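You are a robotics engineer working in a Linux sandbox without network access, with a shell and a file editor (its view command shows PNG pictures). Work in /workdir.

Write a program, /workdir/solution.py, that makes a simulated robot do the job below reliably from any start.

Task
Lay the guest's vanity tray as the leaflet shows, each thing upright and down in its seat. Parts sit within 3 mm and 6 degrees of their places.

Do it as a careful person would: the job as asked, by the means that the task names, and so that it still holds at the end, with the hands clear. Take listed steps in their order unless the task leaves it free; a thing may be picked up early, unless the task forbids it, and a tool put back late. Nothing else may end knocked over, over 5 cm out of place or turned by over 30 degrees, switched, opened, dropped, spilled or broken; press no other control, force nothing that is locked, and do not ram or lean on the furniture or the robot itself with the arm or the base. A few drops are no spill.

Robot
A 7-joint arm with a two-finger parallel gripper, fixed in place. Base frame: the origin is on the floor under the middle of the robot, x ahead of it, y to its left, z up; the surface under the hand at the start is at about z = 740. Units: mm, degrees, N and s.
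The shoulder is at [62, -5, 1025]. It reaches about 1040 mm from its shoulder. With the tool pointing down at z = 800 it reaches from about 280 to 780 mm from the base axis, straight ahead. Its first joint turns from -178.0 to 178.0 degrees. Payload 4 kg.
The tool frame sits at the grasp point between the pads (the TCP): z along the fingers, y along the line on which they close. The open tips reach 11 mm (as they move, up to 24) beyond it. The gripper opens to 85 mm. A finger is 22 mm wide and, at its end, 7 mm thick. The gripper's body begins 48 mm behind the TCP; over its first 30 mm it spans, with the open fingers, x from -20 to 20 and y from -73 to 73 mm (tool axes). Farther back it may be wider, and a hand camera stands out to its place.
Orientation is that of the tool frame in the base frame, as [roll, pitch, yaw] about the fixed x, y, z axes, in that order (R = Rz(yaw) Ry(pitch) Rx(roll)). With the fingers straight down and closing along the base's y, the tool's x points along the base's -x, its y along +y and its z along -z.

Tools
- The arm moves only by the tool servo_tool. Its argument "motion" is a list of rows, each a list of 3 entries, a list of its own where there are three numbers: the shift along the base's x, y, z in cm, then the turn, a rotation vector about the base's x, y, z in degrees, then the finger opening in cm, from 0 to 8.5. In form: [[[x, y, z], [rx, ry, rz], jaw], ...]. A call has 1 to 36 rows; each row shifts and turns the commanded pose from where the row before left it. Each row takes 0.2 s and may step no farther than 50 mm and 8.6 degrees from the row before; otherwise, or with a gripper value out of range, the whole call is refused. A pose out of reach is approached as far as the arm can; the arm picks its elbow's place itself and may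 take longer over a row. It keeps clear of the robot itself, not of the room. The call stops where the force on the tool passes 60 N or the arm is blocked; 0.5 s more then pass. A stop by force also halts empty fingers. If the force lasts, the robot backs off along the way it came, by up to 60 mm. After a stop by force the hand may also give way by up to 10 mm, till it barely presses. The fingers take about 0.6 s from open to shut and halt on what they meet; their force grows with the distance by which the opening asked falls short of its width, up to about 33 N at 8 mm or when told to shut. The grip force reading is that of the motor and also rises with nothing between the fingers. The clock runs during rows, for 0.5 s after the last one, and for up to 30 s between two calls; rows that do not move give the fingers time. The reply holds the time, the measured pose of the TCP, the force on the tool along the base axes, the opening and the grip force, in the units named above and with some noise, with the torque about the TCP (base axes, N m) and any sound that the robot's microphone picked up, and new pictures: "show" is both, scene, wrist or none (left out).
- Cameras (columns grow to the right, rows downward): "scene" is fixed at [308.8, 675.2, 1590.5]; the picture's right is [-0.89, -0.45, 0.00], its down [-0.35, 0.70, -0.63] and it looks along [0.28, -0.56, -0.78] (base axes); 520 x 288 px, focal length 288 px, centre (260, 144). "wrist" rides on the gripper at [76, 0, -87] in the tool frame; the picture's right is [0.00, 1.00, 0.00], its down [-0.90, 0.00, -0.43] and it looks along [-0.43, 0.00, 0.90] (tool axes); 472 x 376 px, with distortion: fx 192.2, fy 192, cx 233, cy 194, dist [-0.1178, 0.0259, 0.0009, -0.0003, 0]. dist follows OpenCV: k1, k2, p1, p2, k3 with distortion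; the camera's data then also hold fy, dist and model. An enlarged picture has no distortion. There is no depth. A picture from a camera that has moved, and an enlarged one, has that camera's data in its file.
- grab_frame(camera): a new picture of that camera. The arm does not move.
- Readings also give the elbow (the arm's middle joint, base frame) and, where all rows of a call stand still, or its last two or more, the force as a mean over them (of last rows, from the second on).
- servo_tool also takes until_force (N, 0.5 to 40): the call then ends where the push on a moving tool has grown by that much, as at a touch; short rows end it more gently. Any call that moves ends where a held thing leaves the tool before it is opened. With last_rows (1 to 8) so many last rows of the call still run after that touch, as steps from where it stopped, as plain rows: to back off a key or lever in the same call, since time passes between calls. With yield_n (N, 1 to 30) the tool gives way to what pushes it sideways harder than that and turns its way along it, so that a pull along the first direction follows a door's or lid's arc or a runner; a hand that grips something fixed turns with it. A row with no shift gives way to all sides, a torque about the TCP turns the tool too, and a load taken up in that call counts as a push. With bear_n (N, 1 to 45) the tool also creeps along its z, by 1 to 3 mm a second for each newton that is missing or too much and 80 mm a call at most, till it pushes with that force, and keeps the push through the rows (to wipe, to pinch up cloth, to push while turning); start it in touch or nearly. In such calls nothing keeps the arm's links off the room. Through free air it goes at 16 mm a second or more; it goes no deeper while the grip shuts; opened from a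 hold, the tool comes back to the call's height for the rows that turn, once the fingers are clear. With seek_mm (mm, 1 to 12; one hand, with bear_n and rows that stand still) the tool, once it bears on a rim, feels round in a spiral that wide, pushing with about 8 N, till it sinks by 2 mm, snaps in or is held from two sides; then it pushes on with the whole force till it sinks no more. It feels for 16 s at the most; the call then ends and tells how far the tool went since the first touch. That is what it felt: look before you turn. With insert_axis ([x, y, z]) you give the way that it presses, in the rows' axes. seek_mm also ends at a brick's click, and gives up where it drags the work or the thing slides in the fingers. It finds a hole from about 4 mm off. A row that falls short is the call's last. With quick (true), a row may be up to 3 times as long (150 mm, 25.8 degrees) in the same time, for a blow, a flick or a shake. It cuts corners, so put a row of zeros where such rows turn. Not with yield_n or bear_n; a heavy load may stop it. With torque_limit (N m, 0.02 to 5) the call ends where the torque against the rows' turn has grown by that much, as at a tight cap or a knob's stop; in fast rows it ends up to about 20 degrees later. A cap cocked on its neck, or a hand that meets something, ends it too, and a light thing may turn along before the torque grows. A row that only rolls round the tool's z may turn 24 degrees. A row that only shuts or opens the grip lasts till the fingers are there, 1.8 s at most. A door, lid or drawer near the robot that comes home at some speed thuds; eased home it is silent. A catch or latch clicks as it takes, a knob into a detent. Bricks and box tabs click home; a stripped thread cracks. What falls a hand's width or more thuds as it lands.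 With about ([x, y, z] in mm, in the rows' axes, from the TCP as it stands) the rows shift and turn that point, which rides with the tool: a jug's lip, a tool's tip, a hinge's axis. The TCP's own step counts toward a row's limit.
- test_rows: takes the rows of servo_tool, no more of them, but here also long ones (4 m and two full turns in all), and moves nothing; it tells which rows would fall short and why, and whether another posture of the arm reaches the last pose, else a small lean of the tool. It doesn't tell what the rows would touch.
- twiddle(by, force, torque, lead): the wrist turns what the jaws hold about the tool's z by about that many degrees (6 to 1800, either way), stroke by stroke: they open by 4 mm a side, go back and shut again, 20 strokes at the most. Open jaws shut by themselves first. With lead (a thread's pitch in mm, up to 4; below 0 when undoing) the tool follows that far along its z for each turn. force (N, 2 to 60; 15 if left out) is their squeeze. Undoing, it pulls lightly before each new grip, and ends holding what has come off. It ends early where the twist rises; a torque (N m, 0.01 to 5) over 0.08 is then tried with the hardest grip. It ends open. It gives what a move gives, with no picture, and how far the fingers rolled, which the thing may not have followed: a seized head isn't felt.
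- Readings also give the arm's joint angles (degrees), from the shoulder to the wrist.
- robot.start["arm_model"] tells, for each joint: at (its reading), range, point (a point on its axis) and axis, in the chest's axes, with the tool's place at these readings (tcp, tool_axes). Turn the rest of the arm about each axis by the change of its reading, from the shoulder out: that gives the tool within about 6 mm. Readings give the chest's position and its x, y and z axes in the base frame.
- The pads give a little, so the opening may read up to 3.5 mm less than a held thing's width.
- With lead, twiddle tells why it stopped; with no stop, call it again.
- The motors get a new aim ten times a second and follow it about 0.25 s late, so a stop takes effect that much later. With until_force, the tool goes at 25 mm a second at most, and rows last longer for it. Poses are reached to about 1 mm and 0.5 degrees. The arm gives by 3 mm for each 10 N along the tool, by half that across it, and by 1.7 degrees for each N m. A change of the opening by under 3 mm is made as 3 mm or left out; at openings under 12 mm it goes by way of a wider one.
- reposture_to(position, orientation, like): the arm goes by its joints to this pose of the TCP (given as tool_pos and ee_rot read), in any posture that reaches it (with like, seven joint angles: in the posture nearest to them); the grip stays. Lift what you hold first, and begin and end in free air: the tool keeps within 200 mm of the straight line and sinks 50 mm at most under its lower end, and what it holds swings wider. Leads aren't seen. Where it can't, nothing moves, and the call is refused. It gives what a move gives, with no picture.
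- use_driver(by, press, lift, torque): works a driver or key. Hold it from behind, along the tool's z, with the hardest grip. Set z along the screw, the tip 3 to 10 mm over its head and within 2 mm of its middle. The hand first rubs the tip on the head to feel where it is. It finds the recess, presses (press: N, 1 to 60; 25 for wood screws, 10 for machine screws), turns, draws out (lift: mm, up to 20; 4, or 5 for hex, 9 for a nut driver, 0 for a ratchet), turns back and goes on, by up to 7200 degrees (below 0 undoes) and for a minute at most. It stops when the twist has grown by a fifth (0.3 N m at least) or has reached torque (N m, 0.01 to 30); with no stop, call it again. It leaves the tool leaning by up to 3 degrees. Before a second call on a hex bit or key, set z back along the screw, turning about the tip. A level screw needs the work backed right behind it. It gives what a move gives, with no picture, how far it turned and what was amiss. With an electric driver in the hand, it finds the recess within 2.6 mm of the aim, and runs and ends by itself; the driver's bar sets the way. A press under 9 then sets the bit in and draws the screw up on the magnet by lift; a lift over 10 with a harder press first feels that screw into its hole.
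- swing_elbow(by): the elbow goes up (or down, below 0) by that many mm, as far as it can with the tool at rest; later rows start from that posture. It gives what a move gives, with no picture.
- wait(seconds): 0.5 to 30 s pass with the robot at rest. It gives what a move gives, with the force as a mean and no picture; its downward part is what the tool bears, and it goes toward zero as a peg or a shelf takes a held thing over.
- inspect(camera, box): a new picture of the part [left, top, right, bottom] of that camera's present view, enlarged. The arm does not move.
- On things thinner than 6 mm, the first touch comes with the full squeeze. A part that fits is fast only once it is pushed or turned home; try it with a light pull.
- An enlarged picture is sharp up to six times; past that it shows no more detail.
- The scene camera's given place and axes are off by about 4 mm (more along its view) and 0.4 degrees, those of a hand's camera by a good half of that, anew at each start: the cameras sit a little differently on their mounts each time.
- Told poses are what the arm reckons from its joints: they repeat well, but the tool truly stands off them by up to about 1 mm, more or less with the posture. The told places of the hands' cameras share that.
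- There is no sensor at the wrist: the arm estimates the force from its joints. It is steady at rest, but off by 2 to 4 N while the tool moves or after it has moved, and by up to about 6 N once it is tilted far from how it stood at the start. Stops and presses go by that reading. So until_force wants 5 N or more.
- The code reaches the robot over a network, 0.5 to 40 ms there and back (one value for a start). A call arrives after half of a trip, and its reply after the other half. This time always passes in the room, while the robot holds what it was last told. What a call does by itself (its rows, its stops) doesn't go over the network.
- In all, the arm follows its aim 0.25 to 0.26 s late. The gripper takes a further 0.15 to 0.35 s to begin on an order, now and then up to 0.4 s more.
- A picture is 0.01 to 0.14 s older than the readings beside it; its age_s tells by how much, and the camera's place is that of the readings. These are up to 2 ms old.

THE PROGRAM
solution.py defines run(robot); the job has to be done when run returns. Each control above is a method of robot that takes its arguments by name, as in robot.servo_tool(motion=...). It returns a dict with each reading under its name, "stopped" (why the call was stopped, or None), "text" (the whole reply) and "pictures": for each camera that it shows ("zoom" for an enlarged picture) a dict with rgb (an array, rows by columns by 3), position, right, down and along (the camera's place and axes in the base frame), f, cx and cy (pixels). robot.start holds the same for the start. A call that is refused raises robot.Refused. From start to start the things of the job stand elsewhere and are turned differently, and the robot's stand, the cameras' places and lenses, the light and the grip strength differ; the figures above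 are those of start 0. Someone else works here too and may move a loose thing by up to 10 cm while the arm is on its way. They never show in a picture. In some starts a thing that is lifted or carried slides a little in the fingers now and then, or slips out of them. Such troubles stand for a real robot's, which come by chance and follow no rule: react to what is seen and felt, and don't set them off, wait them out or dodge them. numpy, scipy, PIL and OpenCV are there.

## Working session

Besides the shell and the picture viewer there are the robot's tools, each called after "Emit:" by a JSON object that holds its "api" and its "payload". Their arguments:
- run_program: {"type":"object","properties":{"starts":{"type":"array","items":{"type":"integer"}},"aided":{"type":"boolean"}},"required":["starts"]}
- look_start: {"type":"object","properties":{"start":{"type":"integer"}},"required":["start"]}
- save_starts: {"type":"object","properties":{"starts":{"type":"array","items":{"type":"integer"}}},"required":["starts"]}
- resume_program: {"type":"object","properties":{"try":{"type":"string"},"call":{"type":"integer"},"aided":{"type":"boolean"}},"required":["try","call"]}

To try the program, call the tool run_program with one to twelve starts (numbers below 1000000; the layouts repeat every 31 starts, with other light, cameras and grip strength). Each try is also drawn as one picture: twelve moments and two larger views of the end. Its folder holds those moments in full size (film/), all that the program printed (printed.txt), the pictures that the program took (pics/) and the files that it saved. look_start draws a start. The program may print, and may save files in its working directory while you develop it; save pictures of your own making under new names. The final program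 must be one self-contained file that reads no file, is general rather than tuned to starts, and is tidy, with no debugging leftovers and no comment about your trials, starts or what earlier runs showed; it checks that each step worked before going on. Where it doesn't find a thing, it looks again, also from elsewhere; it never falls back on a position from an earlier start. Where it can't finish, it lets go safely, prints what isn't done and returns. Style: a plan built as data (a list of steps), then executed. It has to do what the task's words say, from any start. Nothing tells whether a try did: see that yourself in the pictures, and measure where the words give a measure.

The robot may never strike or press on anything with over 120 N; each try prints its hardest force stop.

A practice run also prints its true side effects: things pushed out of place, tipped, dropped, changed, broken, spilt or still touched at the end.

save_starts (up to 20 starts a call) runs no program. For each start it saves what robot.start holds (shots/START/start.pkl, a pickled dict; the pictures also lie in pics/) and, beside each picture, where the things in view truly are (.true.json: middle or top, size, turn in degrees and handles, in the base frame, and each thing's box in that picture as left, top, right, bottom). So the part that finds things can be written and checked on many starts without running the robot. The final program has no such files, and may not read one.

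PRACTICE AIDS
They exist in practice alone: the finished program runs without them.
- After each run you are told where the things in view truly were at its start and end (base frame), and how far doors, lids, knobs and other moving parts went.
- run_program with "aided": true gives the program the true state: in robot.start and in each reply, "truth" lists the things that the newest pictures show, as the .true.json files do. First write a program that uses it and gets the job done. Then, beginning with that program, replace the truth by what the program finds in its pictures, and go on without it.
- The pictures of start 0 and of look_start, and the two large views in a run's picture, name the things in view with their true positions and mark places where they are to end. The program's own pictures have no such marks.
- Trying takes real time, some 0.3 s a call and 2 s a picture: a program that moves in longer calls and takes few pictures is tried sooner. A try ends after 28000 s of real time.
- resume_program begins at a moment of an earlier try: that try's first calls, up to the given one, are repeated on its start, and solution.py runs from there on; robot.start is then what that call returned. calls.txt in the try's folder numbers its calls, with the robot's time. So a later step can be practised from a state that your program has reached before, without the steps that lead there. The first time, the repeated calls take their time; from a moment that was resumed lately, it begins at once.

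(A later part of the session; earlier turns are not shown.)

```bash
cd /workdir; wc -l dev/m*.py; cat dev/build.sh; cat dev/m0_head.py dev/m1_geo.py dev/m2_things.py
```

```text
   24 dev/m0_head.py
  174 dev/m1_geo.py
  139 dev/m2_things.py
  404 dev/m3_vision.py
  137 dev/m4_arm.py
  280 dev/m5_world.py
  406 dev/m6_job.py
 1564 total
cd /workdir/dev
cat m0_head.py m1_geo.py m2_things.py m3_vision.py m4_arm.py m5_world.py m6_job.py > ../solution.py
if [ "$1" != final ]; then cat hooks.py >> ../solution.py; fi
if [ "$1" = drops ]; then cat drops.py >> ../solution.py; echo "_DROP.update($2)" >> ../solution.py; fi
python3 -m py_compile ../solution.py && wc -l ../solution.py
"""Lays the guest's vanity tray in the order of its leaflet.

Things are found by colour and outline, then measured by fitting their edges. Each part is measured
again in the fingers, in one picture with its seat, lowered under a force guard, and checked after it
is let go. Units are mm, degrees and N; a pose is a 4 x 4 matrix in the base frame.
"""
from dataclasses import dataclass
from functools import cached_property
from itertools import product

import cv2
import numpy as np
from scipy.optimize import least_squares
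from scipy.spatial.transform import Rotation

UP = np.array([0.0, 0.0, 1.0])
TABLE_Z = 740.0
FLOORS = {"table": TABLE_Z, "slate": TABLE_Z + 4, "wood": TABLE_Z + 6}    # what a part may stand on, by its colour


class Mishap(Exception):
    """A step did not go as planned."""


# ---------------------------------------------------------------- geometry

def unit(v):
    return v / np.maximum(np.linalg.norm(v, axis=-1, keepdims=True), 1e-9)


def turn(*rotvec):
    return Rotation.from_rotvec(rotvec, degrees=True).as_matrix()


def rotvec(matrix):
    return Rotation.from_matrix(matrix).as_rotvec(degrees=True)


def pose(place=(0, 0, 0), axes=None):
    out = np.eye(4)
    out[:3, 3] = place
    if axes is not None:
        out[:3, :3] = axes
    return out


def flat(x, y, z, yaw=0.0):
    return pose((x, y, z), turn(0, 0, yaw))


def inverse(p):
    return pose(-p[:3, :3].T @ p[:3, 3], p[:3, :3].T)


def carry(p, points):
    return np.asarray(points, float) @ p[:3, :3].T + p[:3, 3]


def shifted(p, by):
    return pose(p[:3, 3] + by, p[:3, :3])


def yaw_of(p):
    return np.degrees(np.arctan2(p[1, 0], p[0, 0]))


def tilt_of(p):
    return np.degrees(np.arccos(np.clip(p[2, 2], -1, 1)))


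def wrap(angle, period=360.0):
    return (angle + period / 2) % period - period / 2


class Solid:
    """An upright prism. An outline is a radius or a pair of half sides.

    A hole goes down to `floor`, and its mouth is chamfered down by `lead`.
    """

    def __init__(self, outline, z0, z1, hole=None, floor=None, lead=0.0, at=(0, 0), rounding=0.0):
        self.outline, self.z0, self.z1, self.rounding = outline, z0, z1, rounding
        self.hole, self.floor, self.lead = hole, z0 if floor is None else floor, lead
        self.at = np.array([at[0], at[1], 0.0])

    @staticmethod
    def ring(outline, step):
        """Points along an outline and their outward normals."""
        if np.isscalar(outline):
            count = 4 * int(np.ceil(1.6 * outline / step))
            angle = (np.arange(count) + 0.5) * 2 * np.pi / count
            normal = np.stack([np.cos(angle), np.sin(angle), 0 * angle], 1)
            return outline * normal, normal
        points, normals = [], []
        for axis in (0, 1):
            count = int(np.ceil(2 * outline[1 - axis] / step))
            for side in (-1, 1):
                p, n = np.zeros((count, 3)), np.zeros((count, 3))
                p[:, 1 - axis] = ((2 * np.arange(count) + 1) / count - 1) * max(outline[1 - axis] - 1, 0.5)
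                p[:, axis], n[:, axis] = side * outline[axis], side
                points.append(p)
                normals.append(n)
        return np.vstack(points), np.vstack(normals)

    def edges(self, eye, step):
        """Points on edges and contours as seen from eye, their tangents, and points just off them."""
        eye = eye - self.at
        r = self.rounding
        points, normals = self.ring(np.subtract(self.outline, r), step)
        found = [(points + z * UP, normals, np.tile(cap, (len(points), 1)))
                 for z, cap in ((self.z1 - r, UP), (self.z0 + r, -UP))]
        heights = np.linspace(self.z0 + r, self.z1 - r, int((self.z1 - self.z0) / step) + 2)[1:-1, None] * UP
        core = np.subtract(self.outline, r)
        if np.isscalar(core):
            bearing = np.arctan2(eye[1], eye[0])
            spread = np.arccos(min(self.outline / max(np.hypot(eye[0], eye[1]), 1e-6), 1.0))
            for side in (-1, 1):
                a = bearing + side * spread
                faces = [np.array([np.cos(a + d), np.sin(a + d), 0]) for d in (0, -0.3, 0.3)]
                found.append((core * faces[0] + heights, *(np.tile(f, (len(heights), 1)) for f in faces[1:])))
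        else:
            for sx, sy in ((1, 1), (1, -1), (-1, 1), (-1, -1)):
                faces = ([sx, 0.0, 0], [0, sy, 0.0])
                found.append(([sx * core[0], sy * core[1], 0] + heights, *(np.tile(f, (len(heights), 1)) for f in faces)))
        points, first, second = (np.vstack(column) for column in zip(*found))
        tangent, outward = unit(np.cross(first, second)), unit(first + second)
        sight = unit(eye - points)
        contour = np.sum(first * sight, 1) * np.sum(second * sight, 1) < 0
        across = unit(np.cross(tangent, sight))
        across *= np.sign(np.sum(across * outward, 1, keepdims=True))
        outward = np.where(contour[:, None], across, outward)
        keep = contour | (r < 2)
        points = points + r * outward
        probes = np.where(keep[:, None], points + 0.3 * outward, [0, 0, (self.z0 + self.z1) / 2])
        if self.hole is not None:
            ring, normals = self.ring(self.hole, step)
            along = np.cross(normals, UP)
            points = np.vstack([points, ring + (self.z1 - self.lead) * UP, ring + self.floor * UP])
            probes = np.vstack([probes, ring + (self.z1 + 0.3) * UP, ring - 0.3 * normals + (self.floor + 0.3) * UP])
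            tangent = np.vstack([tangent, along, along])
        return points + self.at, tangent, probes + self.at

    @staticmethod
    def span(outline, origin, rays):
        """Where rays enter and leave an endless prism."""
        if np.isscalar(outline):
            a = np.maximum(np.sum(rays[:, :2] ** 2, 1), 1e-9)
            b = rays[:, :2] @ origin[:2]
            square = b * b - a * (origin[:2] @ origin[:2] - outline ** 2)
            root = np.sqrt(np.maximum(square, 0))
            return (-b - root) / a, (-b + root) / a
        low = (-np.array(outline) - origin[:2]) / rays[:, :2]
        high = (np.array(outline) - origin[:2]) / rays[:, :2]
        return np.minimum(low, high).max(1), np.maximum(low, high).min(1)

    def hides(self, eye, points, grow=0.0):
        """Which points lie behind this solid, grown by `grow`, as seen from eye."""
        rays = points - eye
        rays = np.where(np.abs(rays) < 1e-6, 1e-6, rays)
        origin = eye - self.at
        low, high = (self.z0 - grow - origin[2]) / rays[:, 2], (self.z1 + grow - origin[2]) / rays[:, 2]
        enter, leave = self.span(np.add(self.outline, grow), origin, rays)
        enter = np.maximum(np.maximum(enter, np.minimum(low, high)), 0)
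        leave = np.minimum(np.minimum(leave, np.maximum(low, high)), 1)
        hidden = leave > enter
        if self.hole is not None:
            hole_in, hole_out = self.span(np.subtract(self.hole, grow), origin, rays)
            lowest = origin[2] + np.minimum(enter * rays[:, 2], leave * rays[:, 2])
            hidden &= (hole_in > enter) | (hole_out < leave) | (lowest < self.floor - 0.01)
        return hidden

    def distance(self, points):
        """How far points are from this solid; below 0 inside it."""
        p = points - self.at

        def beyond(outline):
            if np.isscalar(outline):
                return np.hypot(p[:, 0], p[:, 1]) - outline
            return joined(np.abs(p[:, 0]) - outline[0], np.abs(p[:, 1]) - outline[1])

        def joined(a, b):
            return np.hypot(np.maximum(a, 0), np.maximum(b, 0)) + np.minimum(np.maximum(a, b), 0)

        gap = joined(beyond(self.outline), np.maximum(p[:, 2] - self.z1, self.z0 - p[:, 2]))
        if self.hole is not None:
            gap = np.maximum(gap, -np.maximum(beyond(self.hole), self.floor - p[:, 2]))
        return gap

    @cached_property
    def hull(self):
        """Points round the foot, the waist and the top."""
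        ring = self.ring(self.outline, max(np.max(self.outline) / 10, 7))[0]
        if not np.isscalar(self.outline):
            corners = np.array([[1, 1, 0], [1, -1, 0], [-1, 1, 0], [-1, -1, 0]])
            ring = np.vstack([ring, corners * [*np.subtract(self.outline, 0.3 * self.rounding), 0]])
        return np.vstack([ring + self.at + z * UP for z in np.linspace(self.z0, self.z1, 3)])


# ---------------------------------------------------------------- the things and the plan

@dataclass
class Thing:
    """A shape with its origin in the middle of its foot."""
    solids: list
    colours: dict       # how much each colour speaks for it
    period: float       # the turn about its own z after which it is the same; 0 if it is round
    ways: tuple = ()    # rotation vectors of the ways in which it can lie on its side

    @cached_property
    def hull(self):
        return np.vstack([solid.hull for solid in self.solids])

    @cached_property
    def core(self):
        """Points spread through its body."""
        return np.vstack([share * solid.hull + (1 - share) * solid.hull.mean(0) for solid in self.solids for share in (0.5, 0.85)])

    @cached_property
    def height(self):
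        return self.hull[:, 2].max()

    @cached_property
    def middle(self):
        return self.height / 2 * UP

    @cached_property
    def radius(self):
        return np.linalg.norm(self.hull - self.middle, axis=1).max()

    @cached_property
    def flip(self):
        """The turn that swaps its ends."""
        return pose(self.height * UP, turn(180, 0, 0))

    def tipping(self, heading):
        """The tilt toward a heading beyond which it falls over."""
        spread = (self.hull - self.hull.mean(0)) @ turn(0, 0, heading)
        heights = [-(spread @ turn(0, tilt, 0)[2]).min() for tilt in range(0, 180, 2)]
        return 2 * np.argmax(np.diff(heights) < -0.05)

    def resting(self, x, y, z, axes):
        """Its pose with these axes, its middle over (x, y) and its lowest point at z."""
        middle = axes @ self.middle
        return pose((x - middle[0], y - middle[1], z - (self.hull @ axes[2]).min()), axes)


TRAY, LEAFLET = "vanity tray", "leaflet"
THINGS = {
    TRAY: Thing([Solid((101.8, 106.7), 0, 22, (95.2, 100.2), floor=6.4),
                 Solid((30.75, 43.75), 6.4, 14.4, (27.75, 40.75), lead=1.4, at=(-50, 51)),
                 Solid((36.75, 21.75), 6.4, 14.4, (33.75, 18.75), lead=1.4, at=(42, -56)),
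                 Solid(17.25, 6.4, 17.8, 13.75, lead=0.9, at=(3, 51)),
                 Solid(28.25, 6.4, 17.8, 24.75, lead=0.9, at=(59, 51)),
                 Solid(32.25, 6.4, 17.8, 28.75, lead=0.9, at=(-50, -56)),
                 *[Solid((4, 2.7), 6.4, 22, at=(x, y)) for x in (-91, 91) for y in (-0.75, -13.25)]],
                {"wood": 1, "yellow": 0}, 360),
    LEAFLET: Thing([Solid((210, 1.5), 0, 300)], {"paper": 1, "pale": -0.3}, 360),
    "divider strip": Thing([Solid((93.7, 2.7), 0, 35.8)], {"brown": 1}, 180, ((90, 0, 0),)),
    "soap rest": Thing([Solid((27.1, 40.1), 0, 23.5, (23.7, 37.3), floor=3)], {"teal": 1, "pale": 0, "paper": 0.3, "slate": -0.5},
                       180, ((90, 0, 0), (0, 90, 0))),
    "guest soap": Thing([Solid((21, 34), 0, 32, rounding=7.5)], {"yellow": 1}, 180, ((0, 90, 0), (90, 0, 0))),
    "lotion miniature": Thing([Solid(13.1, 0, 63.6, rounding=0.8), Solid(9.5, 65, 81.6, rounding=0.8)],
                              {"pink": 2, "pale": 0.4, "paper": 0.6}, 0, ((90, 0, 0),)),
    "cotton jar": Thing([Solid(23.9, 0, 71.7, 20.5, floor=6, lead=1)], {"teal": 1, "yellow": -0.2, "black": 0}, 0, ((90, 0, 0),)),
    "jar stopper": Thing([Solid(19.8, 0, 8), Solid(24.4, 8, 14.4, rounding=1.2), Solid(8.1, 14.4, 29.5, rounding=2)],
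                         {"brown": 1}, 0, ((135, 0, 0), (60, 0, 0))),
    "pumice stone": Thing([Solid((33.2, 18), 0, 27.6, rounding=5)], {"pale": 1, "paper": 1}, 180, ((90, 0, 0), (0, 90, 0))),
    "rinsing cup": Thing([Solid(28, 0, 84.6, 24.5, floor=6, lead=1)], {"pale": 1, "paper": 1, "black": 0}, 0, ((90, 0, 0),)),
}


@dataclass
class Step:
    """One picture of the leaflet."""
    part: str
    base: str           # what it is put into
    seat: tuple         # where its foot comes to stand, in the base's frame
    depth: float        # how far the seat's rim stands above that
    across: float       # the direction in the part's frame along which the fingers close
    width: float        # the part's width there
    tips: float         # how far above its foot the finger tips end
    play: float = 0.8   # how far it can shift in its seat
    tight: bool = False     # whether it has to be pressed home


PLAN = [
    Step("divider strip", TRAY, (0, -7, 6), depth=16, across=90, width=6, tips=10),
    Step("soap rest", TRAY, (-50, 51, 6), depth=8.5, across=0, width=54, tips=12.5),
    Step("guest soap", "soap rest", (0, 0, 4), depth=19.5, across=0, width=42, tips=15, play=2.7),
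    Step("lotion miniature", TRAY, (3, 51, 6), depth=12, across=0, width=26, tips=38),
    Step("cotton jar", TRAY, (59, 51, 6), depth=12, across=0, width=48, tips=42),
    Step("jar stopper", "cotton jar", (0, 0, 64), depth=8, across=0, width=16, tips=16, tight=True),
    Step("pumice stone", TRAY, (42, -56, 6), depth=8.5, across=90, width=36, tips=11),
    Step("rinsing cup", TRAY, (-50, -56, 6), depth=12, across=0, width=56, tips=54),
]
STEPS = {step.part: step for step in PLAN}


# ---------------------------------------------------------------- the hand's shape

FINGER_LENGTH = 46.0    # farther back from the tips, the links are in the way


def tip_reach(opening):
    """How far the finger tips reach beyond the TCP."""
    return np.sqrt(57.15 ** 2 - (opening / 2 - 5.5) ** 2) - 32.9


def hand_solids(opening):
    """What the hand hides from its camera, in the tool frame."""
    tip, half = tip_reach(opening), opening / 2
    solids = [Solid((30, 75), -100, -62)]
    for side in (-1, 1):
        solids += [Solid((11, 4), tip - 45, tip, at=(0, side * (half + 4))),
                   Solid((12, 5), tip - 45, tip - 17, at=(0, side * (half + 12))),
                   Solid((19, 14), -70, tip - 39, at=(0, side * (half + 15))),
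                   Solid((19, 35), -70, tip - 52, at=(0, side * (min(half, 13) + 35)))]
    return solids


def hand_points(opening):
    """Points on the hand's skin in the tool frame, and the room that each should be given."""
    tip, half = tip_reach(opening), opening / 2
    found = []
    for back, thickness, wide, room in ((0, 7.5, 11, 1), (9, 7.5, 11, 1), (18, 12, 11, 2), (28, 15, 12, 3),
                                        (38, 24, 19, 4), (50, 30, 20, 5)):
        found += [(x, side * (half + out), tip - back, room)
                  for x in (-wide, 0, wide) for side in (-1, 1) for out in (0, thickness / 2, thickness)]
    found += [(x, y, -48, 6) for x in (-20, 0, 20) for y in np.linspace(-73, 73, 11)]
    found += [(x, y, z, 8) for x in (-80, -60, -40, 40, 60, 78, 95) for y in (-18, 0, 18) for z in (-72, -110)]
    found += [(x, y, -150, 10) for x in (60, 85) for y in (-45, 0, 45)]
    found += [(47 * np.cos(a), 47 * np.sin(a), z, 10)
              for a in np.arange(12) * np.pi / 6 for z in (-75, -120, -170, -230, -310)]
    found = np.array(found)
    return found[:, :3], found[:, 3]
```

```bash
cd /workdir; cat dev/m3_vision.py dev/m4_arm.py
```

```text
# ---------------------------------------------------------------- seeing

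# Log brightness, log red/green and log green/blue relative to the table top: mean and Cholesky factor.
COLOURS = {
    "table": ((0, 0, 0), (0.15, 0, 0.013, -0.003, 0.001, 0.017)),
    "slate": ((-0.63, -0.1, -0.18), (0.2, 0, 0.016, -0.001, 0.005, 0.02)),
    "wood": ((-0.3, 0.1, 0.19), (0.27, -0.021, 0.023, -0.039, 0.038, 0.037)),
    "brown": ((-0.92, 0.19, 0.08), (0.389, -0.021, 0.067, -0.048, 0.076, 0.033)),
    "teal": ((-1.1, -0.82, -0.17), (0.376, 0.201, 0.196, 0.001, 0.003, 0.03)),
    "yellow": ((0.05, -0.01, 0.09), (0.232, -0.002, 0.016, -0.007, 0.007, 0.023)),
    "pink": ((-0.49, 0.26, -0.2), (0.249, -0.006, 0.053, 0.001, -0.011, 0.032)),
    "pale": ((-0.25, -0.06, -0.1), (0.33, 0.001, 0.016, -0.006, 0.008, 0.021)),
    "paper": ((0.24, -0.055, -0.118), (0.11, 0, 0.016, 0, 0.005, 0.018)),
    "black": ((-1.6, -0.05, -0.07), (0.25, 0, 0.03, 0, 0, 0.05)),
}


def colour_densities(tones):
    densities = []
    for mean, factor in COLOURS.values():
        lower = np.zeros((3, 3))
        lower[np.tril_indices(3)] = factor
        square = np.sum(((tones - np.float32(mean)) @ np.linalg.inv(lower).T.astype(np.float32)) ** 2, -1)
        densities.append((1 + square / 5) ** -4 / np.float32(np.linalg.det(lower)))
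    return np.stack(densities, -1)


def hidden_from(eye, points, things):
    """Which points are behind things, given as {name: pose}."""
    hidden = np.zeros(len(points), bool)
    for name, place in things.items():
        back = inverse(place)
        for solid in THINGS[name].solids:
            hidden |= solid.hides(carry(back, eye), carry(back, points), 1.2)
    return hidden


class Camera:
    """What has been learnt about a camera: how it is off its told place, and its tint."""

    def __init__(self, name, first):
        self.name, self.lens = name, first
        self.offset = np.eye(4)
        self.tint = None


class Picture:
    """An undistorted picture, with the hand's pose and opening when it was taken."""

    def __init__(self, camera, data, hand, opening):
        self.camera, self.rgb, self.hand, self.opening = camera, data["rgb"], hand, opening
        axes = np.stack([data["right"], data["down"], data["along"]], 1)
        self.told = pose(data["position"], Rotation.from_matrix(axes).as_matrix())
        self.f, self.centre = data["f"], np.array([data["cx"], data["cy"]]) - 0.5
        self.size = np.array(self.rgb.shape[1::-1], float)

    @property
    def eye(self):
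        return self.told @ self.camera.offset

    def project(self, points):
        p = carry(inverse(self.eye), points)
        return self.centre + self.f * p[..., :2] / np.maximum(p[..., 2:], 1.0)

    def on_level(self, pixels, z):
        """Where the rays of these pixels come down to height z."""
        flat_rays = (np.asarray(pixels, float) - self.centre) / self.f
        rays = np.concatenate([flat_rays, np.ones_like(flat_rays[..., :1])], -1) @ self.eye[:3, :3].T
        return self.eye[:3, 3] + rays * (z - self.eye[2, 3]) / np.minimum(rays[..., 2:], -1e-3)

    def inside(self, pixels, border=0):
        return np.all((pixels >= border) & (pixels <= self.size - 1 - border), -1)

    def scale(self, point):
        """Pixels to the millimetre at this point."""
        return self.f / max(carry(inverse(self.eye), point)[2], 1.0)

    def hidden(self, points, others):
        """Which points are behind the hand or behind other things."""
        eye, back = self.eye[:3, 3], inverse(self.hand)
        fingers = [solid.hides(carry(back, eye), carry(back, points), 1.2) for solid in hand_solids(self.opening)]
        return hidden_from(eye, points, others) | np.any(fingers, 0)

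    def outlines(self, solids, place):
        return [cv2.convexHull(self.project(carry(place, solid.hull)).astype(np.float32))[:, 0] for solid in solids]

    def cover(self, solids, place):
        mask = np.zeros(self.rgb.shape[:2], np.uint8)
        for outline in self.outlines(solids, place):
            cv2.fillConvexPoly(mask, np.round(np.clip(outline, -5000, 5000)).astype(np.int32), 1)
        return mask > 0

    @cached_property
    def slopes(self):
        """The picture's slopes along its columns and rows, in units of its grain."""
        smooth = cv2.GaussianBlur(self.rgb.astype(np.float32), (0, 0), 0.8)
        slopes = [cv2.Sobel(smooth, cv2.CV_32F, *d, scale=1 / 8) for d in ((1, 0), (0, 1))]
        grain = max(float(np.median(np.linalg.norm(slopes[0], axis=2))), 0.8)
        return [slope / grain for slope in slopes]

    @cached_property
    def colours(self):
        """For each pixel, the odds of each colour."""
        logs = np.log(cv2.GaussianBlur(self.rgb.astype(np.float32), (0, 0), 0.8) + 8)
        tones = np.stack([logs.mean(2), logs[..., 0] - logs[..., 1], logs[..., 1] - logs[..., 2]], -1)
        if self.camera.tint is None:
            self.camera.tint = self.table_tint(tones)
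        some = tones[::8, ::8].reshape(-1, 3)
        zeros = [np.float32([level, *self.camera.tint]) for level in np.arange(4.5, 6.3, 0.08)]
        zero = max(zeros, key=lambda z: np.log(colour_densities(some - z).sum(-1) + 30).sum())
        densities = colour_densities(tones - zero)
        return densities / (densities.sum(-1, keepdims=True) + 0.3)

    def table_tint(self, tones):
        """The hue of the commonest bright tone within the arm's reach ahead."""
        rows, columns = np.mgrid[0:tones.shape[0]:5, 0:tones.shape[1]:5]
        ground = self.on_level(np.stack([columns, rows], -1), TABLE_Z)
        tones = tones[rows, columns][(ground[..., 0] > 420) & (np.hypot(ground[..., 0], ground[..., 1]) < 950)]
        tones = tones[tones[:, 0] > np.percentile(tones[:, 0], 45)]
        near = np.exp(-np.sum(((tones[::10, None] - tones) / [0.25, 0.025, 0.04]) ** 2, 2))
        weight = near[near.sum(1).argmax()]
        return (weight @ tones / weight.sum())[1:]

    def odds(self, colour):
        return self.colours[..., list(COLOURS).index(colour)]

    def votes(self, name):
        """For each pixel, how much its colour speaks for (above 0) or against this thing."""
        return self.colours @ np.float32([THINGS[name].colours.get(colour, -1) for colour in COLOURS])

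    def ridges(self, pixels, normals, reach, count):
        """The strongest edges across each pixel's normal: their offsets and strengths from 0 to 1."""
        steps = np.arange(-reach - 1, reach + 1.1, 0.5 if reach < 12 else 1.0)
        along = normals[:, ::-1] * [1, -1]
        gx = gy = 0
        for side in (-2, 0, 2):
            grid = ((pixels + side * along)[:, None] + steps[:, None] * normals[:, None]).astype(np.float32)
            gx = gx + cv2.remap(self.slopes[0], grid, None, cv2.INTER_LINEAR) / 3
            gy = gy + cv2.remap(self.slopes[1], grid, None, cv2.INTER_LINEAR) / 3
        nx, ny = normals[:, 0, None, None], normals[:, 1, None, None]
        across, askew = np.linalg.norm(gx * nx + gy * ny, axis=2), np.linalg.norm(gx * ny - gy * nx, axis=2)
        before, here, after = across[:, :-2], across[:, 1:-1], across[:, 2:]
        strength = np.maximum(here - 1.5 * askew[:, 1:-1] - 1, 0) * (here >= before) * (here > after)
        offset = steps[1:-1] + (steps[1] - steps[0]) / 2 * (before - after) / np.minimum(before - 2 * here + after, -1e-6)
        best = np.argsort(-strength, axis=1)[:, :count]
        strength = np.take_along_axis(strength, best, 1)
        return np.take_along_axis(offset, best, 1) * (strength > 0), strength / (strength + 3)

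    def edges(self, name, place, others):
        """The thing's visible edge points: in space, in the picture, and their normals there."""
        thing = THINGS[name]
        eye = carry(inverse(place), self.eye[:3, 3])
        step = np.clip(thing.radius / 25, 1.5, 4)
        points, tangents, probes = map(np.vstack, zip(*(solid.edges(eye, step) for solid in thing.solids)))
        probes = probes + 0.35 * unit(eye - probes)
        seen = ~np.any([solid.hides(eye, probes, -0.45 * solid.rounding) for solid in thing.solids], 0)
        points, tangents = carry(place, points[seen]), tangents[seen] @ place[:3, :3].T
        pixels = self.project(points)
        run = self.project(points + tangents) - pixels
        seen = self.inside(pixels, 5) & ~self.hidden(points + 2 * unit(self.eye[:3, 3] - points), others)
        seen &= np.linalg.norm(run, axis=1) > 0.25 * self.scale(place[:3, 3])
        return points[seen], pixels[seen], unit(run[seen])[:, ::-1] * [1, -1]


@dataclass
class Fit:
    pose: np.ndarray
    quality: float = 0.0    # the share of the thing's visible edges that the pictures bear out
    score: float = 0.0      # how closely they do
    count: int = 0          # the number of edge points


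def fit_edges(pictures, name, guess, spread, others, frame=None):
    """Moves a thing from `guess` till its edges meet those of the pictures.

    `spread` tells how far the guess may be off: along x, y, z and about them, in `frame` if one is given.
    """
    spread = np.array(spread, float)
    if frame is None:
        frame = pose(carry(guess, THINGS[name].middle))
    others = {other: place for other, place in others.items() if other != name}
    random = np.random.default_rng(0)

    def moved(u):
        return frame @ pose(u[:3] * spread[:3], turn(*(u[3:] * spread[3:]))) @ inverse(frame) @ guess

    u = np.zeros(6)
    for scatter, starts in ((1.0, 160), (0.3, 50), (0.0, 1), (0.0, 1)):
        slopes, offsets, strengths = [], [], []
        for picture in pictures:
            points, pixels, normals = picture.edges(name, moved(u), others)
            if len(points) < 8:
                continue
            if starts > 1 and len(points) > 260:
                points, pixels, normals = (a[np.linspace(0, len(a) - 1, 260).astype(int)] for a in (points, pixels, normals))
            local = carry(inverse(moved(u)), points)
            slope = np.stack([np.sum((picture.project(carry(moved(u + 0.01 * e), local)) - pixels) * normals, 1) * 100
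                              for e in np.eye(6)], 1)
            reach = min(2.5 * scatter * np.linalg.norm(slope, axis=1).max(), 90) + 4
            offset, strength = picture.ridges(pixels, normals, round(reach), 10 if starts > 1 else 3)
            slopes.append(slope)
            offsets.append(np.pad(offset, ((0, 0), (0, 10 - offset.shape[1]))))
            strengths.append(np.pad(strength, ((0, 0), (0, 10 - offset.shape[1]))))
        if not slopes:
            return Fit(guess)
        slope, offset, strength = (np.vstack(a).astype(np.float32) for a in (slopes, offsets, strengths))
        change = scatter * random.normal(size=(starts, 6)) * (np.arange(starts) > 0)[:, None]
        widest = max(0.3 * scatter * np.median(np.linalg.norm(slope, axis=1)), 1.3)
        for width in np.geomspace(widest, 1.0 if starts > 1 else 0.8, 8 if starts > 1 else 5):
            shift = (change @ slope.T).astype(np.float32)
            pull = strength * np.exp(-0.5 * ((offset - shift[..., None]) / np.float32(width)) ** 2)
            weight = pull.max(2)
            target = offset[np.arange(len(offset)), pull.argmax(2)]
            weighted = weight[..., None] * slope * (100 / len(slope) / width ** 2)
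            normal = weighted.transpose(0, 2, 1) @ slope + np.eye(6)
            change = np.linalg.solve(normal, (np.sum(weighted * target[..., None], 1) - u)[..., None])[..., 0]
        best = np.argmax(weight.mean(1) - 0.004 * np.sum((u + change) ** 2, 1))
        u = u + change[best]
    enough = min(len(slope) / 40, 1.0)
    return Fit(moved(u), enough * float(np.mean(weight[best] > 0.2)), enough * float(np.mean(weight[best])), len(slope))


def colour_match(pictures, name, place, others):
    """How well the colours at a pose suit the thing, from -1 to 1; 0.5 if too little of it shows to tell."""
    points, votes = carry(place, THINGS[name].core), []
    for picture in pictures:
        pixels = picture.project(points)
        seen = picture.inside(pixels) & ~picture.hidden(points, {other: p for other, p in others.items() if other != name})
        columns, rows = np.round(pixels[seen]).astype(int).T
        votes += list(picture.votes(name)[rows, columns])
    return np.mean(votes) if len(votes) > len(points) / 4 else 0.5


def match_outlines(picture, name, votes, seed, attitudes):
    """Slides the thing's outline, in each attitude, over the votes round a seed; gives (score, pose) pairs."""
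    thing = THINGS[name]
    scale = picture.scale(seed)
    shrink = min(1.0, (50 if thing.radius > 80 else 24) / (thing.radius * scale))
    half = int(2.3 * thing.radius * scale * shrink) + 3
    origin = picture.project(seed) - half / shrink
    patch = cv2.warpAffine(cv2.blur(votes, (int(1 / shrink),) * 2), np.c_[np.eye(2) / shrink, origin], (2 * half + 1,) * 2,
                           flags=cv2.INTER_LINEAR | cv2.WARP_INVERSE_MAP)
    found = []
    for axes in attitudes:
        place = thing.resting(seed[0], seed[1], TABLE_Z + (0 if name == TRAY else 4), axes)
        outlines = [(outline - origin) * shrink for outline in picture.outlines(thing.solids, place)]
        corner = np.floor(np.vstack(outlines).min(0)) - 4
        size = (np.ceil(np.vstack(outlines).max(0)) - corner + 5).astype(int)
        if size.max() >= len(patch):
            continue
        inner = np.zeros(size[::-1], np.uint8)
        for outline in outlines:
            cv2.fillConvexPoly(inner, np.round((outline - corner) * 16).astype(np.int32), 1, shift=4)
        band = cv2.dilate(inner, np.ones((7, 7))) - inner
        score = (cv2.matchTemplate(patch, inner.astype(np.float32), cv2.TM_CCORR) / inner.sum()
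                 - cv2.matchTemplate(np.maximum(patch, 0), band.astype(np.float32), cv2.TM_CCORR) / band.sum())
        _, top, _, where = cv2.minMaxLoc(score)
        middle = carry(place, thing.middle)
        there = picture.on_level(picture.project(middle) + (where - corner) / shrink, middle[2])
        found.append((top, shifted(place, there - middle)))
    return sorted(found, key=lambda pair: -pair[0])


def attitudes_of(name, fallen):
    """The axes in which a thing is looked for: a list for each way that it can lie."""
    thing = THINGS[name]
    if name == LEAFLET:
        return [[turn(0, 0, yaw) @ turn(-29.5, 0, 0) for yaw in range(-150, -29, 6)]]
    spans = {(0, 0, 0): 90 if name == TRAY else max(thing.period, 1), **dict.fromkeys(thing.ways if fallen else (), thing.period or 360)}
    return [[turn(0, 0, yaw) @ turn(*way) for yaw in range(0, span, 5 if thing.radius > 80 else 12)] for way, span in spans.items()]


def open_votes(picture, name, others):
    """The colour votes for a thing, and the mask of the hand and the other things, where there are none."""
    masked = picture.cover(hand_solids(picture.opening), picture.hand)
    for other in set(others) - {name, TRAY}:
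        masked |= picture.cover(THINGS[other].solids, others[other])
    return np.where(masked, np.float32(-0.1), picture.votes(name)), masked


def spot(picture, name, others, allowed, fallen=False):
    """Looks for a thing all over a picture; gives (merit, pose) pairs, the best first."""
    thing = THINGS[name]
    votes, masked = open_votes(picture, name, others)
    level = TABLE_Z + thing.height / 2
    scale = picture.scale(picture.on_level(picture.size / 2, level))
    if name == LEAFLET:     # its print counts as paper
        votes = cv2.morphologyEx(votes, cv2.MORPH_CLOSE, np.ones((int(35 * scale) * 2 + 1,) * 2))
    blur = min(thing.radius / 4, 12 if name in (TRAY, LEAFLET) else 7) * scale
    heat = cv2.GaussianBlur(sum(picture.odds(c) for c, vote in thing.colours.items() if vote >= 1) * ~masked, (0, 0), blur)
    rows, columns = np.mgrid[0:heat.shape[0]:3, 0:heat.shape[1]:3]
    ground = picture.on_level(np.stack([columns, rows], -1), level)
    heat = heat[rows, columns] * allowed(ground)
    rough = []
    while heat.max() > 0.12 and len(rough) < 18:
        seed = ground[np.unravel_index(heat.argmax(), heat.shape)]
        heat[np.linalg.norm(ground - seed, axis=-1) < 0.9 * thing.radius] = 0
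        rough += match_outlines(picture, name, votes, seed, sum(attitudes_of(name, fallen), []))[:3]
    found = []
    for score, place in sorted(rough, key=lambda pair: -pair[0])[:5 if fallen else 2]:
        if score < 0.05:
            break
        score, place = (match_outlines(picture, name, votes, carry(place, thing.middle), [place[:3, :3]]) or [(score, place)])[0]
        if not allowed(carry(place, thing.middle)):
            continue
        wide = 8 if name in (TRAY, LEAFLET) else 3
        spread = (wide, wide, 2, 0, 0, 4 if thing.period or tilt_of(place) > 10 else 0)
        variants = {TRAY: [flat(0, 0, 0, yaw) for yaw in (0, 90, 180, 270)],
                    LEAFLET: [flat(x, 0, 0) for x in range(-120, 121, 20)]}
        for variant in variants.get(name, [np.eye(4)]):
            fit = fit_edges([picture], name, place @ variant, spread, others)
            found.append((min(score, 1.0) + fit.quality, fit.pose))
    return sorted(found, key=lambda pair: -pair[0])


def fit_any_way(pictures, name, guess, others):
    """The best fit of a part that may lie any way near a guess; to lie flat is likelier than to lean."""
    thing, guesses = THINGS[name], [guess]
    for picture in pictures:
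        votes = open_votes(picture, name, others)[0]
        for attitudes in attitudes_of(name, True):
            guesses += [place for _, place in match_outlines(picture, name, votes, carry(guess, thing.middle), attitudes)[:1]]
    lying = sorted((fit_edges(pictures, name, place, (5, 5, 3, 0, 0, 8), others) for place in guesses[1:]), key=lambda fit: -fit.score)
    leaning = max((fit_edges(pictures, name, place, (5, 5, 6, 10, 10, 10), others) for place in [guess] + [fit.pose for fit in lying[:4]]),
                  key=lambda fit: fit.score)
    leaning = fit_edges(pictures, name, leaning.pose, (3, 3, 3, 6, 6, 3), others)
    return lying[0] if lying and lying[0].score > leaning.score - 0.06 else leaning


def mouth_first(pictures, name, place, others):
    """The pose of a hollow part, with its ends swapped if its mouth shows better at the other one."""
    ends = [place, place @ THINGS[name].flip]
    fits = [fit_edges(pictures, name, end, (1, 1, 1, 0, 0, 1), others) for end in ends]
    return ends[np.argmax([fit.count * (fit.score - 0.25) for fit in fits])]


def tidied(name, place):
    """Of the poses that look the same, the most upright; a round thing is spun till its x is level."""
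    thing = THINGS[name]
    if place[2, 2] < 0 and len(thing.solids) == 1 and thing.solids[0].hole is None:
        place = place @ thing.flip
    return place if thing.period else place @ flat(0, 0, 0, -np.degrees(np.arctan2(place[2, 0], place[2, 1])))


def free_spots(pictures):
    """Points on the table or on a parts tray with nothing but bare floor round them."""
    spots = []
    for colour in ("table", "slate"):
        ground = np.stack(np.meshgrid(np.arange(250, 850, 5), np.arange(-650, 800, 5), [FLOORS[colour]], indexing="ij"), -1)[:, :, 0]
        bare = np.zeros(ground.shape[:2], bool)
        for picture in pictures:
            edges = cv2.dilate(np.linalg.norm(np.dstack(picture.slopes), axis=2), np.ones((5, 5))) > 7
            odds = picture.odds(colour) * ~edges * ~picture.cover(hand_solids(picture.opening), picture.hand)
            bare |= cv2.remap(odds, picture.project(ground).astype(np.float32), None, cv2.INTER_LINEAR) > 0.5
        clearance = 5 * cv2.distanceTransform(np.pad(bare, 1).astype(np.uint8), cv2.DIST_L2, 5)[1:-1, 1:-1]
        clearance[np.abs(np.linalg.norm(ground[..., :2], axis=-1) - 570) > 140] = 0
        while clearance.max() > (55 if len(spots) > 1 else 40):
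            spots.append(ground[np.unravel_index(clearance.argmax(), clearance.shape)])
            clearance[np.linalg.norm(ground - spots[-1], axis=-1) < 100] = 0
    return spots


def table_outline(picture, known):
    """The table top's outline in the base frame, grown by what this picture shows of it."""
    top = cv2.morphologyEx((picture.odds("table") > 0.6).astype(np.uint8), cv2.MORPH_OPEN, np.ones((13, 13)))
    rows, columns = np.nonzero(top)
    ground = picture.on_level(np.stack([columns, rows], 1), TABLE_Z)[:, :2]
    ground = np.vstack([known, ground[(ground[:, 0] > 250) & (np.linalg.norm(ground, axis=1) < 1100)]])
    return cv2.convexHull(ground.astype(np.float32))[:, 0] if len(ground) else known


def inset(outline, points):
    """How far points lie within a convex outline."""
    inward = unit(np.roll(outline, -1, 0) - outline)[:, ::-1] * [-1, 1]
    return np.min(points[..., :2] @ inward.T - np.sum(outline * inward, 1), -1, initial=1000)


def calibrate(pictures, tray, others):
    """Finds how the hand's camera sits on its mount from views of the tray; gives the tray's pose."""
    camera = pictures[0].camera
    for spread in ((4, 4, 3, 0.5, 0.5, 1.5), (1, 1, 1, 0.3, 0.3, 0.5)):
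        sights = []
        for picture in pictures:
            fit = fit_edges([picture], TRAY, tray, spread, others)
            if fit.quality < 0.45:
                raise Mishap("the tray does not show where it was")
            points = picture.edges(TRAY, fit.pose, others)[0][::10]
            sights.append((picture, carry(inverse(fit.pose), points), picture.project(points)))

        def misfit(u):
            camera.offset = pose(u[:3], turn(*u[3:6]))
            place = flat(u[6], u[7], TABLE_Z + u[8], u[9])
            errors = [(picture.project(carry(place, points)) - pixels).ravel() / np.sqrt(len(points))
                      for picture, points, pixels in sights]
            return np.concatenate(errors + [0.3 * u[:3] / 3, 0.3 * u[3:6] / 0.3, [0.3 * u[8] / 0.5]])

        solution = least_squares(misfit, [0, 0, 0, 0, 0, 0, *tray[:2, 3], 0, yaw_of(tray)]).x
        if np.linalg.norm(misfit(solution)) > 6:
            camera.offset = np.eye(4)
            raise Mishap("the views of the tray disagree")
        tray = flat(solution[6], solution[7], TABLE_Z, solution[9])
    return tray


# ---------------------------------------------------------------- moving

SHOULDER = np.array([60.0, 0.0, 1025.0])
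UPPER_ARM, FOREARM, HAND_LENGTH = 420.8, 314.3, 309.5
TRAVEL_Z = 905.0        # the empty hand clears everything on the table at this height


def tool_axes(heading, lean=0.0):
    """Fingers down with the camera toward the heading, and leaning to point that way."""
    return turn(0, 0, heading) @ turn(0, -lean, 0) @ np.diag([1.0, -1.0, -1.0])


def bearing(hand):
    return np.degrees(np.arctan2(hand[1, 3], hand[0, 3] - SHOULDER[0]))


def twist(hand):
    """How far the last joint is turned at this pose, roughly."""
    x, y = hand[:3, 0], hand[:3, 1]
    return wrap(np.degrees(np.arctan2(x[1] + y[0], x[0] - y[1])) - bearing(hand))


def in_reach(hand):
    wrist = hand[:3, 3] - HAND_LENGTH * hand[:3, 2] - SHOULDER
    span = np.linalg.norm(wrist)
    if not 330 < span < 712 or np.hypot(wrist[0], wrist[1]) < 170 or abs(twist(hand)) > 140:
        return False
    dip = np.arccos((span ** 2 + FOREARM ** 2 - UPPER_ARM ** 2) / (2 * span * FOREARM))
    forearm = np.cos(dip) * unit(wrist) - np.sin(dip) * unit(UP - wrist * wrist[2] / span ** 2)
    return forearm @ hand[:3, 2] > np.cos(np.radians(108))


def at_height(hand, z):
    """The pose above this one at height z, drawn toward the robot if that brings it into reach."""
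    high = shifted(hand, (z - hand[2, 3]) * UP)
    inward = turn(0, 0, bearing(hand)) @ [-1, 0, 0]
    return next(filter(in_reach, (shifted(high, pull * inward) for pull in range(0, 41, 5))), high)


class Arm:
    def __init__(self, robot):
        self.robot = robot
        self.jaw = 85.0
        self.held = None    # the pose of what is held, in the tool frame
        self.read(robot.start)
        self.aim = self.hand

    def read(self, reply):
        self.hand = pose(reply["tool_pos"], Rotation.from_euler("xyz", reply["ee_rot"], degrees=True).as_matrix())
        self.opening, self.joints = reply["opening"], reply["joint angles"]
        self.force = np.linalg.norm(reply["force"])
        return reply["stopped"]

    def send(self, poses, **options):
        """Commands the hand through poses; tells why it was stopped, if it was."""
        rows = [[((b - a)[:3, 3] / 10).tolist(), rotvec(b[:3, :3] @ a[:3, :3].T).tolist(), self.jaw / 10]
                for a, b in zip([self.aim] + poses, poses)]
        for first in range(0, len(rows), 36):
            stopped = self.read(self.robot.servo_tool(motion=rows[first:first + 36], **options))
            if stopped:
                break
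        # Rows count from the commanded pose, which the hand meets only to a millimetre.
        self.aim = self.hand if stopped or self.miss(poses[-1]) > 2.5 else self.way(poses[-1], self.hand)[0](0.25)
        if self.held is not None and (self.opening < self.jaw + 1.5 or "left the tool" in (stopped or "")):
            self.held = None
            raise Mishap("the part slipped out of the fingers")
        return stopped

    def way(self, start, goal):
        """A straight way as a function of the share gone, and the turn on it; it never winds the last joint up."""
        wound = twist(start) if abs(twist(start)) < 150 else self.joints[6] + wrap(twist(start) - self.joints[6])
        swing = twist(goal) + bearing(goal) - wound - bearing(start)
        rest = rotvec(turn(0, 0, -swing) @ goal[:3, :3] @ start[:3, :3].T)

        def at(share):
            return pose(start[:3, 3] + share * (goal - start)[:3, 3],
                        turn(0, 0, share * swing) @ turn(*(share * rest)) @ start[:3, :3])
        return at, abs(swing) + np.linalg.norm(rest)

    def glide(self, goal, stride=40.0, **options):
        """Moves straight to a pose with a soft start and end, by `stride` mm a row at most."""
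        at, angle = self.way(self.aim, goal)
        need = max(np.linalg.norm((goal - self.aim)[:3, 3]) / stride, angle / 7.5)
        paces = [1.0]
        while sum(paces) / max(paces) < need or (len(paces) < 3 and need > 0.3):
            count = len(paces) + 1
            paces = [min(i + 1, count - i, 3) for i in range(count)]
        return self.send([at(share) for share in np.cumsum(paces) / sum(paces)], **options)

    def miss(self, goal):
        return max(np.linalg.norm((goal - self.hand)[:3, 3]), np.linalg.norm(rotvec(goal[:3, :3] @ self.hand[:3, :3].T)))

    def go(self, goal, stride=40.0, within_mm=2.0, **options):
        """Moves to a pose, and checks that it got there."""
        for _ in range(3):
            if self.glide(goal, stride, **options) or self.force > 14:
                raise Mishap("the arm met something on its way")
            if self.miss(goal) < within_mm:
                return
        if self.miss(goal) > 3:
            raise Mishap("the arm does not get where it should")

    def rise_to(self, z, stride=25.0):
        if self.hand[2, 3] < z - 2:
            self.go(at_height(self.aim, z), stride, within_mm=3)

    def withdraw(self):
        """Lifts the hand over everything, and straightens the arm if it has drifted into a twisted posture."""
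        if max(abs(self.joints[2]), abs(self.joints[4])) > 70 or self.joints[5] < 0:
            self.glide(at_height(self.aim, max(self.aim[2, 3], TRAVEL_Z + 90)), 25)
            heading = bearing(self.hand)
            self.read(self.robot.reposture_to(position=(turn(0, 0, heading) @ [520, 0, 1020]).tolist(),
                                              orientation=[180, 0, heading], like=[heading, 25, 0, 80, 0, 75, 0]))
            self.aim = self.hand
        self.rise_to(TRAVEL_Z)

    def park(self):
        """Takes the hand well clear of the table."""
        heading = bearing(self.hand)
        self.go(pose(turn(0, 0, heading) @ [500, 0, 1020], tool_axes(heading)), within_mm=10)

    def press(self, goal, force):
        """Lowers the hand to a pose and beyond till it meets that force, then eases off."""
        beyond = shifted(goal, -(1 + 0.6 * force) * UP)
        if not self.glide(beyond, 2.5, until_force=force):
            self.aim = beyond
            self.send([shifted(beyond, (self.hand - beyond)[2, 3] * UP)])

    def feel_in(self, force):
        """Feels round for the seat on whose rim the held part bears, and pushes the part in."""
        self.send([self.aim] * 4, bear_n=force, seek_mm=2.5, insert_axis=[0, 0, -1])

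    def grip(self, opening):
        self.jaw = float(np.clip(opening, 0, 85))
        self.send([self.aim])
```

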